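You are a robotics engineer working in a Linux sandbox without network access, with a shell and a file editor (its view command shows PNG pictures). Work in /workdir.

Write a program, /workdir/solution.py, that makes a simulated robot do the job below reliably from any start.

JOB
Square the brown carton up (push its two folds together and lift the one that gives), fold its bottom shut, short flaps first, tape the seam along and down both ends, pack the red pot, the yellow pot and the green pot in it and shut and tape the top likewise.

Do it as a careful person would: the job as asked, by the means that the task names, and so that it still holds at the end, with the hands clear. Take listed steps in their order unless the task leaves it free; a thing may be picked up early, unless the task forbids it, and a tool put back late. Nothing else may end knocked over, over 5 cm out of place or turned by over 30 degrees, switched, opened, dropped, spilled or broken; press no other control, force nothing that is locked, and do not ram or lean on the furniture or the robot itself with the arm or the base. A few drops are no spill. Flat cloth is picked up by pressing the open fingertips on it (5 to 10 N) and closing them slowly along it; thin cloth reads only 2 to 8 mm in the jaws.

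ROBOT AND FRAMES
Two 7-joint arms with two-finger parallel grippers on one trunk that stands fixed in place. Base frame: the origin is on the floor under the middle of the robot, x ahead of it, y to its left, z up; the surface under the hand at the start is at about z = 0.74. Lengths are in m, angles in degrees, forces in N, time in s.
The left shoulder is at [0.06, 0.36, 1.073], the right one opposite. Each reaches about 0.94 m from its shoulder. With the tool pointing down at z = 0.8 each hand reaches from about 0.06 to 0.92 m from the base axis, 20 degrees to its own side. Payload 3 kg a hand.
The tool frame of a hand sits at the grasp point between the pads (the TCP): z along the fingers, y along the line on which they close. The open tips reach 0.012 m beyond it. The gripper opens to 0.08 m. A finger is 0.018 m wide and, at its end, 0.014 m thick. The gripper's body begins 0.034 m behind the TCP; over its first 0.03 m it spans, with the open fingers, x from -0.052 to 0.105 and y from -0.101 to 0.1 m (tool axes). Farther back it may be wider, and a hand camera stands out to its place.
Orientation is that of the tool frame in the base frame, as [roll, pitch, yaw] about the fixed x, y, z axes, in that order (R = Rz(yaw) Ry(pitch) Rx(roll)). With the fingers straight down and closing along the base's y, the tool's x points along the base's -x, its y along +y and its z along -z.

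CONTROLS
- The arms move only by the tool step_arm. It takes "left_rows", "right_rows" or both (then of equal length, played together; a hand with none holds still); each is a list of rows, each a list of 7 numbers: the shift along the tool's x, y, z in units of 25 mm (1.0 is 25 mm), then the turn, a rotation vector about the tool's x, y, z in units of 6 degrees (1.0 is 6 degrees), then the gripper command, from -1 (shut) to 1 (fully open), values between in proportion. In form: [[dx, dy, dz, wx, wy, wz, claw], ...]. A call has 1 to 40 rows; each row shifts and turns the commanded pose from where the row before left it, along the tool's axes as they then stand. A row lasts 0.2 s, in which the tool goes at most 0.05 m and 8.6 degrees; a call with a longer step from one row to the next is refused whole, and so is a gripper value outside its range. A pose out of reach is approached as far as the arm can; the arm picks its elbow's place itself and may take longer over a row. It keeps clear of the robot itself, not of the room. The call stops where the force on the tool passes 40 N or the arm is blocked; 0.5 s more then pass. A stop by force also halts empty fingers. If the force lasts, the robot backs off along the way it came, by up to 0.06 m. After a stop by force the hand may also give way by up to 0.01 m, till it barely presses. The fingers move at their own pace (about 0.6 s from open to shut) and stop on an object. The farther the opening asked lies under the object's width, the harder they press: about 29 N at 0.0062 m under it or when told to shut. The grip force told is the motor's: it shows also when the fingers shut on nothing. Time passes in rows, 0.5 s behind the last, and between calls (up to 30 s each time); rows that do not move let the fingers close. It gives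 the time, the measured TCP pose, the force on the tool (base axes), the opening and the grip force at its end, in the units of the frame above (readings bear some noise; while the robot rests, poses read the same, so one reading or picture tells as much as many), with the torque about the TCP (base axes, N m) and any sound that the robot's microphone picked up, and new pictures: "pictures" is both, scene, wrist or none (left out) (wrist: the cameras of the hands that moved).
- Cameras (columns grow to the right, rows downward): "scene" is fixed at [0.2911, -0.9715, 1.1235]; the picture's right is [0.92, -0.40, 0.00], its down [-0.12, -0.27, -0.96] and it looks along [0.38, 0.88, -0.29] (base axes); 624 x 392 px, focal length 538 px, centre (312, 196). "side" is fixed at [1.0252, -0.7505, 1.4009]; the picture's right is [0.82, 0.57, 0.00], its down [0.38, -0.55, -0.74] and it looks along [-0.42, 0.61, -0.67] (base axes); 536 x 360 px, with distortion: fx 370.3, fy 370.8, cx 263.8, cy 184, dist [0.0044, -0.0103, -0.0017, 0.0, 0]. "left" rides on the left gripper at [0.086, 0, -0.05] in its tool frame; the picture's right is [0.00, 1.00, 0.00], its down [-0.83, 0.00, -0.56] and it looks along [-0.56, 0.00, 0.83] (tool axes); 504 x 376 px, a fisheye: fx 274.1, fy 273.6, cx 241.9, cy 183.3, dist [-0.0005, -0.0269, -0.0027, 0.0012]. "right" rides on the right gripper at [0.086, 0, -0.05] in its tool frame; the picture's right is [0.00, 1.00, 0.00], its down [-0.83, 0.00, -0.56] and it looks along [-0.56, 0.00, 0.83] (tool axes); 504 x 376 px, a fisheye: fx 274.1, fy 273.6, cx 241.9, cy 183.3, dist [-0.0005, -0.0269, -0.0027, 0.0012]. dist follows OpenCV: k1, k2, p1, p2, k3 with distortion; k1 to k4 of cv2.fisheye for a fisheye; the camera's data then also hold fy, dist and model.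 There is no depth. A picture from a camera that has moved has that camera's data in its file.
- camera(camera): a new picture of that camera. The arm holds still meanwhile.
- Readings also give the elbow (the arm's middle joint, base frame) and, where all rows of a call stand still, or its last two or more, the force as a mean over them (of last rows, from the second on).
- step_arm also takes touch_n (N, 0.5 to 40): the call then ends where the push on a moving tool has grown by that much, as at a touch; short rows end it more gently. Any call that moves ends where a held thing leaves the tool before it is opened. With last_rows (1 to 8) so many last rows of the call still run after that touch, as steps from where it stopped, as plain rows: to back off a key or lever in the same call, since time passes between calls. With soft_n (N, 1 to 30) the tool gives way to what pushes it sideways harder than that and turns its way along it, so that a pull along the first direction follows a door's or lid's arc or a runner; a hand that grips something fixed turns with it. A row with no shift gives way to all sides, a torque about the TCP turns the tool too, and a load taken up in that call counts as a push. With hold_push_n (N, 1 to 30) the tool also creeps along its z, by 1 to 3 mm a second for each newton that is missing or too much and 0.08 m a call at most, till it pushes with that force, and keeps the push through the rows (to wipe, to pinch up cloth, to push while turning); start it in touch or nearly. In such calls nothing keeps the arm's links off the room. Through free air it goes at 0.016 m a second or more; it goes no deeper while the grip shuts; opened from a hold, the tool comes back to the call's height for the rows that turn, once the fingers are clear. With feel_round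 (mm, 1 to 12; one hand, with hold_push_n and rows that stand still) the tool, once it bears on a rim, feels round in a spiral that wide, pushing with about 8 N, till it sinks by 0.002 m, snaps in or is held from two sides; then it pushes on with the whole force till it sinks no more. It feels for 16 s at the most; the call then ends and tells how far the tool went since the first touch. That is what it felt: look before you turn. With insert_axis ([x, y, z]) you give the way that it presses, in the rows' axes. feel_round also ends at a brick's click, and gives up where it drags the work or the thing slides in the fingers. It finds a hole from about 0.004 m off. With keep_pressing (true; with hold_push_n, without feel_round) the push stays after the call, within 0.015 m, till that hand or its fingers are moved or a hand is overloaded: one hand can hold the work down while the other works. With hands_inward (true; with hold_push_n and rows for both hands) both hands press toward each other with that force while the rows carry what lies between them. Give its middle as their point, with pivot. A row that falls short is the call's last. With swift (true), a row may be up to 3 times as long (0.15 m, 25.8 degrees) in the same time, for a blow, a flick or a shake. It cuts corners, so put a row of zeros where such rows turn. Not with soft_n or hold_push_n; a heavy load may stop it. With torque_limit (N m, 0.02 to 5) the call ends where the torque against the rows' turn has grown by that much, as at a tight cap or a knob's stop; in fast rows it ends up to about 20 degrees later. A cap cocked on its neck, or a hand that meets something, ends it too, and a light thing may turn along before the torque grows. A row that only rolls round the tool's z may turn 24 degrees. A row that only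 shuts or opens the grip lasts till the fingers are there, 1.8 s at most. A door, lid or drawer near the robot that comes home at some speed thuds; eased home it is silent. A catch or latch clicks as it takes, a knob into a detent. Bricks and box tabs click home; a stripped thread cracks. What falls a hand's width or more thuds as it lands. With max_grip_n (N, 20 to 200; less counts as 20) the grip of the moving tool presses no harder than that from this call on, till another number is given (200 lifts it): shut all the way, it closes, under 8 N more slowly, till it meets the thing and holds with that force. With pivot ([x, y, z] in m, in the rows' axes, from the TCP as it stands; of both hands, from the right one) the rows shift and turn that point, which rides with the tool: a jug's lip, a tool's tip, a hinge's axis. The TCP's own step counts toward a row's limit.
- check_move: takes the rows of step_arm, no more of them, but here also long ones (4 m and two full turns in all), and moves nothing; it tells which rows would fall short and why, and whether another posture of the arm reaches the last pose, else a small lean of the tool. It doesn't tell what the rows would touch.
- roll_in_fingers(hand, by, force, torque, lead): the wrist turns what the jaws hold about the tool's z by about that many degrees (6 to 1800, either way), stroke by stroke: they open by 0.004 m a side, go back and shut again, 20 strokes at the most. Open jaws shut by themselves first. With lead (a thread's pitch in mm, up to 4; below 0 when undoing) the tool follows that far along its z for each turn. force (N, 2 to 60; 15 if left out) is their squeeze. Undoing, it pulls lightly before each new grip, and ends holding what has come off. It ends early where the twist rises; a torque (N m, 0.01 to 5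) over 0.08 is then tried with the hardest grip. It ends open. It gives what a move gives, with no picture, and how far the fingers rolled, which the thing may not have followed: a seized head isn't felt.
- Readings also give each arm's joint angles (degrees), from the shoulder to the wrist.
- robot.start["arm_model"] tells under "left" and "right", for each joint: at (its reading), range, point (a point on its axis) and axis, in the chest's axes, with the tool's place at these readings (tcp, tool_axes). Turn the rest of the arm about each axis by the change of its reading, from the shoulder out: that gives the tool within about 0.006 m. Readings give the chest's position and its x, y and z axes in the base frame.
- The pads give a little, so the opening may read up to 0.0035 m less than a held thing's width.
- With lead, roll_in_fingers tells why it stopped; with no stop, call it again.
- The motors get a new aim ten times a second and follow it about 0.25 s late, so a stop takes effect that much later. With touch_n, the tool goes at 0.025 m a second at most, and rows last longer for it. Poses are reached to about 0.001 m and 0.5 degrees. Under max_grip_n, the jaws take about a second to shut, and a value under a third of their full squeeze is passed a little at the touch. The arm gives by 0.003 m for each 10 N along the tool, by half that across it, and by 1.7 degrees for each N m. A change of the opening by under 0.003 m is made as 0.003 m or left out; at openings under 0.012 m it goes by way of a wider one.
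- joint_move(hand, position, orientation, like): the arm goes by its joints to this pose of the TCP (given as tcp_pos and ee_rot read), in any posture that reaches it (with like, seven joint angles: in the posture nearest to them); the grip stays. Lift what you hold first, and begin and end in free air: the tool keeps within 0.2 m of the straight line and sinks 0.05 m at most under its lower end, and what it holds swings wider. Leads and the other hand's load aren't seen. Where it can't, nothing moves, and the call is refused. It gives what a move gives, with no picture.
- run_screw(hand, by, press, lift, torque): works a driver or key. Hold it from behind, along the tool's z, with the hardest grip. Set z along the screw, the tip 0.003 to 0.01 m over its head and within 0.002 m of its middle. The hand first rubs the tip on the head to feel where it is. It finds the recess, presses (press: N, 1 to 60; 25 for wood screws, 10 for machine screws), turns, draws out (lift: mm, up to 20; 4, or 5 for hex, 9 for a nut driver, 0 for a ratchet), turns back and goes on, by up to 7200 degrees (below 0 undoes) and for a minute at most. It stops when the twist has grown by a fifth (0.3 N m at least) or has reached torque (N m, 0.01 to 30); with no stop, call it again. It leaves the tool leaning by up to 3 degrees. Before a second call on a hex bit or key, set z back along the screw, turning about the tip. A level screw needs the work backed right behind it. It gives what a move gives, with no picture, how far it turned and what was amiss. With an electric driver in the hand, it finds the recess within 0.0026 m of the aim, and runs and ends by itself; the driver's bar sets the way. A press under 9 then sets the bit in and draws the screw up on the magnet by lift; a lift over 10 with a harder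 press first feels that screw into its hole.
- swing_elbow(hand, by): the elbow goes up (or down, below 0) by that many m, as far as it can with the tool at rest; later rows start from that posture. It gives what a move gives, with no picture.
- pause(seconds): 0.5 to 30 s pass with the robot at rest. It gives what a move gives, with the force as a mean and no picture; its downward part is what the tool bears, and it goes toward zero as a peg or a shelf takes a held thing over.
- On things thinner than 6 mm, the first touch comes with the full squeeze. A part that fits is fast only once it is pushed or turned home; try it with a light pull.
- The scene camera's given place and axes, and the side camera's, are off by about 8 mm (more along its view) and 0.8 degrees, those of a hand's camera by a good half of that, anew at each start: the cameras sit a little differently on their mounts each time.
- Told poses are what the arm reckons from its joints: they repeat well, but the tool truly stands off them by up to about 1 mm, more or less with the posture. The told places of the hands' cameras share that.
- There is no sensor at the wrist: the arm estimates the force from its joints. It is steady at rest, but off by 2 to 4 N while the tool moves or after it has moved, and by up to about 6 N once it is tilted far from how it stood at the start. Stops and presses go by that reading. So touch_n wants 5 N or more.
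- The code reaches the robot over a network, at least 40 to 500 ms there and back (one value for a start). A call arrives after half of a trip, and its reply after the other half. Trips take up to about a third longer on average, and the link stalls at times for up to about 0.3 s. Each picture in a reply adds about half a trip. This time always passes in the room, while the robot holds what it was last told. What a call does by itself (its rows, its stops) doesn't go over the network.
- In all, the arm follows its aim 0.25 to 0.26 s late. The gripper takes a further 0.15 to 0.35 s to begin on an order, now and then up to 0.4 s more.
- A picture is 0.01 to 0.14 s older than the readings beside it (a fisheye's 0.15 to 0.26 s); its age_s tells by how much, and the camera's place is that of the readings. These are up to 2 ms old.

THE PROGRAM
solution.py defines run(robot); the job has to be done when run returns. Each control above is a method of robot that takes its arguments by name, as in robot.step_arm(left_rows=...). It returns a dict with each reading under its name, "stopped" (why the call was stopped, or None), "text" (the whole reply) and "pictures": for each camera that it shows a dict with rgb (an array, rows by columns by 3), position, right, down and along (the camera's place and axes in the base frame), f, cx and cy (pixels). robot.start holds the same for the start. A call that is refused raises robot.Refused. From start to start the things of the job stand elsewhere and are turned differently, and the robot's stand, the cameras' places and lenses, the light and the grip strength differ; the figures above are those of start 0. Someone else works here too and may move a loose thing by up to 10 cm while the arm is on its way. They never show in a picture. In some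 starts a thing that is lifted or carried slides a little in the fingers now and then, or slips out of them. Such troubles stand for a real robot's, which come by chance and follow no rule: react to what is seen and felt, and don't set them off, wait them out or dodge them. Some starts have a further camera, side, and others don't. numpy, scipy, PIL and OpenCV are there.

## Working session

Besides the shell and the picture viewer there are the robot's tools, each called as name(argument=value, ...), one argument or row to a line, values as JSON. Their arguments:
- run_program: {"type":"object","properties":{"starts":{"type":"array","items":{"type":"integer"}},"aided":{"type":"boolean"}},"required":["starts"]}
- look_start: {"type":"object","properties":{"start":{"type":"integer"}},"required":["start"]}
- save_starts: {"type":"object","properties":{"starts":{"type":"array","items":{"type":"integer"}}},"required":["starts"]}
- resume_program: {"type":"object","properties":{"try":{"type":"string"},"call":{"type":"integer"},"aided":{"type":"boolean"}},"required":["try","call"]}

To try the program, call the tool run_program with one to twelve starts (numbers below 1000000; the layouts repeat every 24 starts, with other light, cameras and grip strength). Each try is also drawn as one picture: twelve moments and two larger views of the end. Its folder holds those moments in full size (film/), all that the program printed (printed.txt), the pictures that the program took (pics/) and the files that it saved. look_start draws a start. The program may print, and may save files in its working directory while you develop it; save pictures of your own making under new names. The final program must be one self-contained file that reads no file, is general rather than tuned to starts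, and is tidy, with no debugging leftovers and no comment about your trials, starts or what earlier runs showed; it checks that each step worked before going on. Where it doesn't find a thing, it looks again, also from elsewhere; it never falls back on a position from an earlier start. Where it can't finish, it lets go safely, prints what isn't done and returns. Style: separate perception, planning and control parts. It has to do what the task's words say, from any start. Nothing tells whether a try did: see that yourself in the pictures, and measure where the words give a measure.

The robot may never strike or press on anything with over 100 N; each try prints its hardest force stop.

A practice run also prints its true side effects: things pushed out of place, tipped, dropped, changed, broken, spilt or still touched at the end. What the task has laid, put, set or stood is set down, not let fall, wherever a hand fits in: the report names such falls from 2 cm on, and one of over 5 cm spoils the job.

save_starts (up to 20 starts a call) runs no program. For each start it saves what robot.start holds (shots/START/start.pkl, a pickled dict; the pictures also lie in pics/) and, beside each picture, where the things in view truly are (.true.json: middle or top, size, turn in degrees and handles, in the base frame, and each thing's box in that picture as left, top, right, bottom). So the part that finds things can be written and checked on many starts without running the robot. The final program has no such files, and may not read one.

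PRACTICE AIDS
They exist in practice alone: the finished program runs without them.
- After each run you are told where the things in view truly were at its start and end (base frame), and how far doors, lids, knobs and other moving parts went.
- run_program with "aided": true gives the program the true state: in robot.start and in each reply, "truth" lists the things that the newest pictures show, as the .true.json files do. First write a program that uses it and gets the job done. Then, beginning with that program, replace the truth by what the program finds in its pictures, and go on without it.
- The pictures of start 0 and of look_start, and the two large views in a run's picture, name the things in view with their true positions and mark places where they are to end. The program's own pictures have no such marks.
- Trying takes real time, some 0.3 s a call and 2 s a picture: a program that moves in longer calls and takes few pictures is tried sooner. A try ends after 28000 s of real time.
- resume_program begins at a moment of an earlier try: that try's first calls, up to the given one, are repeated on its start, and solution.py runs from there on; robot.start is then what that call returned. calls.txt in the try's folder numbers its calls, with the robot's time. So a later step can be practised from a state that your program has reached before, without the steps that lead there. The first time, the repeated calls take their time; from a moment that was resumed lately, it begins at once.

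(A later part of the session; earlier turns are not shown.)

run_program(
  starts=[25,37,40,27,33],
  aided=true,
)

```text
start 25: the program ran to its end; ended at 651 s after 458 calls; force stops 0; side effects: none; picture: runs/060_start25/film.png
truly, at the start (base frame, m): brown carton middle [0.736, -0.131, 0.742], turned -88.0 degrees; red pot middle [0.787, 0.044, 0.76], turned 31.0 degrees; brown carton inside top [0.692, -0.132, 0.818], turned -88.0 degrees; yellow pot middle [0.673, 0.036, 0.76], turned -179.0 degrees; green pot middle [0.786, 0.161, 0.76], turned 45.0 degrees; brown carton back bottom flap middle [0.654, -0.284, 0.751], turned to 0.0 degrees (shut 90.0, open 0.0); brown carton right bottom flap middle [0.659, -0.319, 0.744], turned to -0.0 degrees (shut 90.0, open 0.0); brown carton back wall middle [0.742, -0.28, 0.751], turned to 178.0 degrees (shut 90.0, open 0.0); brown carton right wall middle [0.744, -0.316, 0.744], turned to 2.0 degrees (shut 90.0, open 0.0); brown carton front bottom flap middle [0.647, -0.134, 0.742], turned to 0.0 degrees (shut 90.0, open 0.0); brown carton back top flap middle [0.831, -0.277, 0.751], turned to 0.0 degrees (shut 90.0, open 0.0); brown carton left bottom flap middle [0.65, -0.099, 0.748], turned to 0.0 degrees (shut 90.0, open 0.0); brown carton right top flap middle [0.829, -0.312, 0.744], turned to -0.0 degrees (shut 90.0, open 0.0); brown carton left wall middle [0.735, -0.095, 0.748], turned to 2.0 degrees (shut 90.0, open 0.0); red tape gun middle [0.785, -0.493, 0.769], turned -10.0 degrees; brown carton front top flap middle [0.825, -0.127, 0.742], turned to 0.0 degrees (shut 90.0, open 0.0)
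truly, at the end (base frame, m): brown carton middle [0.68, 0.021, 0.792], turned -22.0 degrees; red pot middle [0.862, 0.239, 0.76], turned 30.0 degrees; brown carton inside top [0.651, -0.05, 0.748], turned -22.0 degrees; yellow pot middle [0.62, 0.225, 0.76], turned -179.0 degrees; green pot middle [0.83, 0.15, 0.76], turned 90.0 degrees; brown carton front top flap middle [0.691, 0.049, 0.867], turned to -51.7 degrees (shut 90.0, open 0.0); brown carton back top flap middle [0.612, -0.15, 0.867], turned to -51.9 degrees (shut 90.0, open 0.0); brown carton left top flap middle [0.548, -0.008, 0.877], turned to 0.0 degrees (shut 90.0, open 0.0); brown carton front bottom flap middle [0.666, -0.014, 0.742], turned to 90.2 degrees (shut 90.0, open 0.0); brown carton right top flap middle [0.756, -0.092, 0.877], turned to -0.0 degrees (shut 90.0, open 0.0); brown carton right wall middle [0.756, -0.092, 0.792], turned to 89.5 degrees (shut 90.0, open 0.0); brown carton right bottom flap middle [0.72, -0.078, 0.746], turned to 89.9 degrees (shut 90.0, open 0.0); brown carton back wall middle [0.624, -0.122, 0.792], turned to 90.5 degrees (shut 90.0, open 0.0); brown carton left bottom flap middle [0.584, -0.022, 0.746], turned to 89.9 degrees (shut 90.0, open 0.0); brown carton left wall middle [0.548, -0.008, 0.792], turned to 89.5 degrees (shut 90.0, open 0.0); brown carton back bottom flap middle [0.638, -0.086, 0.742], turned to 90.0 degrees (shut 90.0, open 0.0)
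truly, parts that move: brown carton back bottom flap turns from 90 (shut) to 0 (open) degrees: 0 at the start, -4.8 to 90.3 on the way, 90 at the end; brown carton right bottom flap turns from 90 (shut) to 0 (open) degrees: -0 at the start, -0 to 161.6 on the way, 89.9 at the end; brown carton back wall turns from 90 (shut) to 0 (open) degrees: 178 at the start, 45 to 178 on the way, 90.5 at the end; brown carton right wall turns from 90 (shut) to 0 (open) degrees: 2 at the start, 2 to 135.1 on the way, 89.5 at the end; brown carton front bottom flap turns from 90 (shut) to 0 (open) degrees: 0 at the start, -4.6 to 90.3 on the way, 90.2 at the end; brown carton back top flap turns from 90 (shut) to 0 (open) degrees: 0 at the start, -102.3 to 2.9 on the way, -51.9 at the end; brown carton left bottom flap turns from 90 (shut) to 0 (open) degrees: 0 at the start, 0 to 162.8 on the way, 89.9 at the end; brown carton right top flap turns from 90 (shut) to 0 (open) degrees: -0 at the start, -0 to -0 on the way, -0 at the end
The robot refused a move: it found no way there; nothing moved.
The robot refused a move: it found no way there; nothing moved.
The robot refused a move: it found no way there; nothing moved.
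The robot refused a move: it found no way there; nothing moved.
The robot refused a move: it found no way there; nothing moved.
FAILED 10 pack the red pot

start 37: the program ran to its end; ended at 777 s after 438 calls; force stops 0; side effects: none; picture: runs/060_start37/film.png
truly, at the start (base frame, m): brown carton middle [0.734, -0.079, 0.742], turned -115.0 degrees; red pot middle [0.549, 0.048, 0.76], turned -158.0 degrees; brown carton inside top [0.694, -0.06, 0.818], turned -115.0 degrees; yellow pot middle [0.747, 0.135, 0.76], turned 179.0 degrees; green pot middle [0.846, 0.142, 0.76], turned 21.0 degrees; brown carton back bottom flap middle [0.59, -0.177, 0.751], turned to 0.0 degrees (shut 90.0, open 0.0); brown carton right bottom flap middle [0.579, -0.21, 0.744], turned to -0.0 degrees (shut 90.0, open 0.0); brown carton back wall middle [0.671, -0.214, 0.751], turned to 178.0 degrees (shut 90.0, open 0.0); brown carton right wall middle [0.656, -0.246, 0.744], turned to 2.0 degrees (shut 90.0, open 0.0); brown carton right top flap middle [0.733, -0.282, 0.744], turned to -0.0 degrees (shut 90.0, open 0.0); brown carton back top flap middle [0.751, -0.252, 0.751], turned to 0.0 degrees (shut 90.0, open 0.0); red tape gun middle [0.693, -0.438, 0.769], turned 8.0 degrees; brown carton front bottom flap middle [0.653, -0.041, 0.742], turned to 0.0 degrees (shut 90.0, open 0.0); brown carton left bottom flap middle [0.672, -0.011, 0.748], turned to 0.0 degrees (shut 90.0, open 0.0); brown carton left wall middle [0.749, -0.047, 0.748], turned to 2.0 degrees (shut 90.0, open 0.0); brown carton front top flap middle [0.814, -0.116, 0.742], turned to 0.0 degrees (shut 90.0, open 0.0)
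truly, at the end (base frame, m): brown carton middle [0.649, 0.013, 0.792], turned -22.0 degrees; red pot middle [0.523, 0.249, 0.76], turned -158.0 degrees; brown carton inside top [0.62, -0.058, 0.748], turned -22.0 degrees; yellow pot middle [0.685, 0.305, 0.76], turned 180.0 degrees; green pot middle [0.846, 0.142, 0.76], turned 21.0 degrees; brown carton front top flap middle [0.66, 0.041, 0.866], turned to -52.6 degrees (shut 90.0, open 0.0); brown carton left top flap middle [0.519, -0.017, 0.877], turned to 0.0 degrees (shut 90.0, open 0.0); brown carton left wall middle [0.519, -0.017, 0.792], turned to 87.4 degrees (shut 90.0, open 0.0); brown carton back top flap middle [0.585, -0.16, 0.866], turned to -52.8 degrees (shut 90.0, open 0.0); brown carton left bottom flap middle [0.555, -0.03, 0.746], turned to 89.9 degrees (shut 90.0, open 0.0); brown carton front bottom flap middle [0.634, -0.022, 0.742], turned to 90.2 degrees (shut 90.0, open 0.0); brown carton right top flap middle [0.726, -0.102, 0.877], turned to -0.0 degrees (shut 90.0, open 0.0); brown carton back bottom flap middle [0.611, -0.096, 0.742], turned to 90.0 degrees (shut 90.0, open 0.0); brown carton back wall middle [0.596, -0.132, 0.792], turned to 92.6 degrees (shut 90.0, open 0.0); brown carton right bottom flap middle [0.69, -0.089, 0.746], turned to 89.9 degrees (shut 90.0, open 0.0); brown carton right wall middle [0.726, -0.102, 0.792], turned to 87.4 degrees (shut 90.0, open 0.0)
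truly, parts that move: brown carton back bottom flap turns from 90 (shut) to 0 (open) degrees: 0 at the start, -4.4 to 90.3 on the way, 90 at the end; brown carton right bottom flap turns from 90 (shut) to 0 (open) degrees: -0 at the start, -0 to 163.8 on the way, 89.9 at the end; brown carton back wall turns from 90 (shut) to 0 (open) degrees: 178 at the start, 45 to 178 on the way, 92.6 at the end; brown carton right wall turns from 90 (shut) to 0 (open) degrees: 2 at the start, 2 to 135.1 on the way, 87.4 at the end; brown carton right top flap turns from 90 (shut) to 0 (open) degrees: -0 at the start, -0 to -0 on the way, -0 at the end; brown carton back top flap turns from 90 (shut) to 0 (open) degrees: 0 at the start, -102.5 to 1.7 on the way, -52.8 at the end; brown carton front bottom flap turns from 90 (shut) to 0 (open) degrees: 0 at the start, -4.3 to 90.3 on the way, 90.2 at the end; brown carton left bottom flap turns from 90 (shut) to 0 (open) degrees: 0 at the start, 0 to 160.2 on the way, 89.9 at the end
The robot refused a move: it found no way there; nothing moved.
The robot refused a move: it found no way there; nothing moved.
The robot refused a move: it found no way there; nothing moved.
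The robot refused a move: it found no way there; nothing moved.
The robot refused a move: it found no way there; nothing moved.
FAILED 10 pack the red pot

start 40: the program ran to its end; ended at 714 s after 485 calls; force stops 0; side effects: none; picture: runs/060_start40/film.png
truly, at the start (base frame, m): brown carton middle [0.623, -0.221, 0.742], turned -85.0 degrees; red pot middle [0.622, -0.002, 0.76], turned 8.0 degrees; brown carton inside top [0.579, -0.225, 0.818], turned -85.0 degrees; yellow pot middle [0.816, -0.126, 0.76], turned 76.0 degrees; green pot middle [0.858, -0.017, 0.76], turned -109.0 degrees; brown carton front bottom flap middle [0.535, -0.229, 0.742], turned to 0.0 degrees (shut 90.0, open 0.0); brown carton back bottom flap middle [0.548, -0.378, 0.751], turned to 0.0 degrees (shut 90.0, open 0.0); brown carton left bottom flap middle [0.535, -0.193, 0.748], turned to 0.0 degrees (shut 90.0, open 0.0); brown carton right bottom flap middle [0.555, -0.413, 0.744], turned to -0.0 degrees (shut 90.0, open 0.0); brown carton left wall middle [0.62, -0.186, 0.748], turned to 2.0 degrees (shut 90.0, open 0.0); brown carton back wall middle [0.636, -0.37, 0.751], turned to 178.0 degrees (shut 90.0, open 0.0); brown carton right wall middle [0.639, -0.406, 0.744], turned to 2.0 degrees (shut 90.0, open 0.0); brown carton left top flap middle [0.705, -0.179, 0.748], turned to 0.0 degrees (shut 90.0, open 0.0); brown carton front top flap middle [0.712, -0.213, 0.742], turned to 0.0 degrees (shut 90.0, open 0.0); brown carton back top flap middle [0.725, -0.363, 0.751], turned to 0.0 degrees (shut 90.0, open 0.0); brown carton right top flap middle [0.724, -0.398, 0.744], turned to -0.0 degrees (shut 90.0, open 0.0)
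truly, at the end (base frame, m): brown carton middle [0.642, -0.03, 0.792], turned -22.0 degrees; red pot middle [0.606, 0.152, 0.76], turned 6.0 degrees; brown carton inside top [0.613, -0.101, 0.748], turned -22.0 degrees; yellow pot middle [0.784, 0.096, 0.76], turned 122.0 degrees; green pot middle [0.874, 0.05, 0.76], turned -64.0 degrees; brown carton front top flap middle [0.653, -0.002, 0.867], turned to -51.4 degrees (shut 90.0, open 0.0); brown carton left top flap middle [0.509, -0.059, 0.877], turned to 0.0 degrees (shut 90.0, open 0.0); brown carton left wall middle [0.509, -0.059, 0.792], turned to 89.7 degrees (shut 90.0, open 0.0); brown carton front bottom flap middle [0.627, -0.065, 0.742], turned to 90.2 degrees (shut 90.0, open 0.0); brown carton left bottom flap middle [0.545, -0.073, 0.746], turned to 89.9 degrees (shut 90.0, open 0.0); brown carton back top flap middle [0.573, -0.2, 0.867], turned to -52.1 degrees (shut 90.0, open 0.0); brown carton right bottom flap middle [0.681, -0.129, 0.746], turned to 89.9 degrees (shut 90.0, open 0.0); brown carton back bottom flap middle [0.599, -0.137, 0.742], turned to 90.0 degrees (shut 90.0, open 0.0); brown carton right top flap middle [0.717, -0.143, 0.877], turned to -0.0 degrees (shut 90.0, open 0.0); brown carton right wall middle [0.717, -0.143, 0.792], turned to 89.7 degrees (shut 90.0, open 0.0); brown carton back wall middle [0.584, -0.173, 0.792], turned to 90.3 degrees (shut 90.0, open 0.0)
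truly, parts that move: brown carton front bottom flap turns from 90 (shut) to 0 (open) degrees: 0 at the start, -3.7 to 90.4 on the way, 90.2 at the end; brown carton back bottom flap turns from 90 (shut) to 0 (open) degrees: 0 at the start, -4.2 to 90.3 on the way, 90 at the end; brown carton left bottom flap turns from 90 (shut) to 0 (open) degrees: 0 at the start, 0 to 162.2 on the way, 89.9 at the end; brown carton right bottom flap turns from 90 (shut) to 0 (open) degrees: -0 at the start, -0 to 162.7 on the way, 89.9 at the end; brown carton left wall turns from 90 (shut) to 0 (open) degrees: 2 at the start, 2 to 135.1 on the way, 89.7 at the end; brown carton back wall turns from 90 (shut) to 0 (open) degrees: 178 at the start, 45 to 178 on the way, 90.3 at the end; brown carton right wall turns from 90 (shut) to 0 (open) degrees: 2 at the start, 2 to 135.1 on the way, 89.7 at the end; brown carton left top flap turns from 90 (shut) to 0 (open) degrees: 0 at the start, 0 to 0 on the way, 0 at the end
The robot refused a move: it found no way there; nothing moved.
The robot refused a move: it found no way there; nothing moved.
The robot refused a move: it found no way there; nothing moved.
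The robot refused a move: it found no way there; nothing moved.
The robot refused a move: it found no way there; nothing moved.
FAILED 10 pack the red pot

start 27: the program ran to its end; ended at 723 s after 494 calls; force stops 0; side effects: none; picture: runs/060_start27/film.png
truly, at the start (base frame, m): brown carton middle [0.595, -0.156, 0.742], turned -111.0 degrees; red pot middle [0.57, 0.049, 0.76], turned -54.0 degrees; brown carton inside top [0.553, -0.14, 0.818], turned -111.0 degrees; yellow pot middle [0.621, 0.172, 0.76], turned -141.0 degrees; green pot middle [0.475, 0.218, 0.76], turned -13.0 degrees; brown carton back bottom flap middle [0.458, -0.263, 0.751], turned to 0.0 degrees (shut 90.0, open 0.0); brown carton front bottom flap middle [0.512, -0.124, 0.742], turned to 0.0 degrees (shut 90.0, open 0.0); brown carton back wall middle [0.54, -0.296, 0.751], turned to 178.0 degrees (shut 90.0, open 0.0); brown carton right bottom flap middle [0.448, -0.297, 0.744], turned to -0.0 degrees (shut 90.0, open 0.0); brown carton left bottom flap middle [0.529, -0.092, 0.748], turned to 0.0 degrees (shut 90.0, open 0.0); brown carton right wall middle [0.527, -0.328, 0.744], turned to 2.0 degrees (shut 90.0, open 0.0); brown carton left wall middle [0.608, -0.123, 0.748], turned to 2.0 degrees (shut 90.0, open 0.0); brown carton back top flap middle [0.623, -0.328, 0.751], turned to 0.0 degrees (shut 90.0, open 0.0); brown carton front top flap middle [0.678, -0.188, 0.742], turned to 0.0 degrees (shut 90.0, open 0.0); brown carton right top flap middle [0.607, -0.359, 0.744], turned to -0.0 degrees (shut 90.0, open 0.0); brown carton left top flap middle [0.687, -0.154, 0.748], turned to 0.0 degrees (shut 90.0, open 0.0)
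truly, at the end (base frame, m): brown carton middle [0.614, 0.018, 0.792], turned -22.0 degrees; red pot middle [0.742, 0.138, 0.76], turned -54.0 degrees; brown carton inside top [0.585, -0.053, 0.748], turned -22.0 degrees; yellow pot middle [0.56, 0.215, 0.76], turned -141.0 degrees; green pot middle [0.47, 0.245, 0.76], turned -13.0 degrees; brown carton front top flap middle [0.625, 0.046, 0.867], turned to -51.8 degrees (shut 90.0, open 0.0); brown carton right top flap middle [0.69, -0.094, 0.877], turned to -0.0 degrees (shut 90.0, open 0.0); brown carton front bottom flap middle [0.6, -0.017, 0.742], turned to 90.2 degrees (shut 90.0, open 0.0); brown carton right wall middle [0.69, -0.095, 0.792], turned to 89.5 degrees (shut 90.0, open 0.0); brown carton right bottom flap middle [0.654, -0.081, 0.746], turned to 89.9 degrees (shut 90.0, open 0.0); brown carton back top flap middle [0.547, -0.153, 0.866], turned to -52.3 degrees (shut 90.0, open 0.0); brown carton left bottom flap middle [0.517, -0.026, 0.746], turned to 89.9 degrees (shut 90.0, open 0.0); brown carton left top flap middle [0.482, -0.012, 0.877], turned to 0.0 degrees (shut 90.0, open 0.0); brown carton back bottom flap middle [0.572, -0.089, 0.742], turned to 90.1 degrees (shut 90.0, open 0.0); brown carton left wall middle [0.482, -0.012, 0.792], turned to 89.5 degrees (shut 90.0, open 0.0); brown carton back wall middle [0.558, -0.125, 0.792], turned to 90.5 degrees (shut 90.0, open 0.0)
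truly, parts that move: brown carton back bottom flap turns from 90 (shut) to 0 (open) degrees: 0 at the start, -3.9 to 90.4 on the way, 90.1 at the end; brown carton front bottom flap turns from 90 (shut) to 0 (open) degrees: 0 at the start, -4 to 90.4 on the way, 90.2 at the end; brown carton back wall turns from 90 (shut) to 0 (open) degrees: 178 at the start, 45 to 178 on the way, 90.5 at the end; brown carton right bottom flap turns from 90 (shut) to 0 (open) degrees: -0 at the start, -0 to 159.3 on the way, 89.9 at the end; brown carton left bottom flap turns from 90 (shut) to 0 (open) degrees: 0 at the start, 0 to 164.2 on the way, 89.9 at the end; brown carton right wall turns from 90 (shut) to 0 (open) degrees: 2 at the start, 2 to 135.1 on the way, 89.5 at the end; brown carton left wall turns from 90 (shut) to 0 (open) degrees: 2 at the start, 2 to 135.1 on the way, 89.5 at the end; brown carton back top flap turns from 90 (shut) to 0 (open) degrees: 0 at the start, -103.5 to 1.7 on the way, -52.3 at the end
The robot refused a move: it found no way there; nothing moved.
The robot refused a move: it found no way there; nothing moved.
The robot refused a move: it found no way there; nothing moved.
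The robot refused a move: it found no way there; nothing moved.
The robot refused a move: it found no way there; nothing moved.
FAILED 10 pack the red pot

start 33: the program ran to its end; ended at 782 s after 532 calls; force stops 0; side effects: red pot was let fall 2 cm into its place; picture: runs/060_start33/film.png
truly, at the start (base frame, m): brown carton middle [0.682, -0.174, 0.742], turned -109.0 degrees; red pot middle [0.842, 0.047, 0.76], turned -14.0 degrees; brown carton inside top [0.64, -0.159, 0.818], turned -109.0 degrees; yellow pot middle [0.655, 0.185, 0.76], turned -139.0 degrees; green pot middle [0.82, -0.036, 0.76], turned -101.0 degrees; brown carton back bottom flap middle [0.548, -0.286, 0.751], turned to 0.0 degrees (shut 90.0, open 0.0); brown carton right bottom flap middle [0.54, -0.32, 0.744], turned to -0.0 degrees (shut 90.0, open 0.0); brown carton back wall middle [0.632, -0.315, 0.751], turned to 178.0 degrees (shut 90.0, open 0.0); brown carton right wall middle [0.62, -0.349, 0.744], turned to 2.0 degrees (shut 90.0, open 0.0); brown carton front bottom flap middle [0.598, -0.144, 0.742], turned to 0.0 degrees (shut 90.0, open 0.0); brown carton left bottom flap middle [0.613, -0.112, 0.748], turned to 0.0 degrees (shut 90.0, open 0.0); brown carton back top flap middle [0.716, -0.345, 0.751], turned to 0.0 degrees (shut 90.0, open 0.0); brown carton left wall middle [0.694, -0.141, 0.748], turned to 2.0 degrees (shut 90.0, open 0.0); brown carton right top flap middle [0.7, -0.377, 0.744], turned to -0.0 degrees (shut 90.0, open 0.0); brown carton front top flap middle [0.766, -0.203, 0.742], turned to 0.0 degrees (shut 90.0, open 0.0); brown carton left top flap middle [0.774, -0.169, 0.748], turned to 0.0 degrees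 (shut 90.0, open 0.0)
truly, at the end (base frame, m): brown carton middle [0.647, 0.017, 0.792], turned -21.0 degrees; red pot middle [0.727, 0.21, 0.76], turned 25.0 degrees; brown carton inside top [0.619, -0.055, 0.748], turned -21.0 degrees; yellow pot middle [0.614, 0.204, 0.76], turned -145.0 degrees; green pot middle [0.779, 0.146, 0.76], turned -101.0 degrees; brown carton front top flap middle [0.658, 0.045, 0.866], turned to -52.5 degrees (shut 90.0, open 0.0); brown carton front bottom flap middle [0.633, -0.019, 0.742], turned to 90.2 degrees (shut 90.0, open 0.0); brown carton back top flap middle [0.582, -0.156, 0.867], turned to -52.1 degrees (shut 90.0, open 0.0); brown carton right top flap middle [0.724, -0.096, 0.877], turned to -0.0 degrees (shut 90.0, open 0.0); brown carton left top flap middle [0.515, -0.015, 0.877], turned to 0.0 degrees (shut 90.0, open 0.0); brown carton right wall middle [0.724, -0.096, 0.792], turned to 89.2 degrees (shut 90.0, open 0.0); brown carton left wall middle [0.515, -0.015, 0.792], turned to 89.2 degrees (shut 90.0, open 0.0); brown carton right bottom flap middle [0.688, -0.082, 0.746], turned to 89.9 degrees (shut 90.0, open 0.0); brown carton left bottom flap middle [0.551, -0.029, 0.746], turned to 89.9 degrees (shut 90.0, open 0.0); brown carton back bottom flap middle [0.607, -0.092, 0.742], turned to 90.1 degrees (shut 90.0, open 0.0); brown carton back wall middle [0.593, -0.128, 0.792], turned to 90.8 degrees (shut 90.0, open 0.0)
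truly, parts that move: brown carton back bottom flap turns from 90 (shut) to 0 (open) degrees: 0 at the start, -4.6 to 90.4 on the way, 90.1 at the end; brown carton right bottom flap turns from 90 (shut) to 0 (open) degrees: -0 at the start, -0 to 163.4 on the way, 89.9 at the end; brown carton back wall turns from 90 (shut) to 0 (open) degrees: 178 at the start, 45 to 178 on the way, 90.8 at the end; brown carton right wall turns from 90 (shut) to 0 (open) degrees: 2 at the start, 2 to 135.1 on the way, 89.2 at the end; brown carton front bottom flap turns from 90 (shut) to 0 (open) degrees: 0 at the start, -4.2 to 90.3 on the way, 90.2 at the end; brown carton left bottom flap turns from 90 (shut) to 0 (open) degrees: 0 at the start, 0 to 160.9 on the way, 89.9 at the end; brown carton back top flap turns from 90 (shut) to 0 (open) degrees: 0 at the start, -103 to 1.4 on the way, -52.1 at the end; brown carton left wall turns from 90 (shut) to 0 (open) degrees: 2 at the start, 2 to 135.1 on the way, 89.2 at the end
A move was cut short: stopped in row 3 (left hand): the held thing left the tool; the comm
A move was cut short: stopped in row 7 (right hand): the held thing left the tool; the com
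The robot refused a move: it found no way there; nothing moved.
The robot refused a move: it found no way there; nothing moved.
The robot refused a move: it found no way there; nothing moved.
The robot refused a move: it found no way there; nothing moved.
A move was cut short: stopped in row 5 (left hand): the held thing left the tool; the comm
FAILED 10 pack the red pot
```

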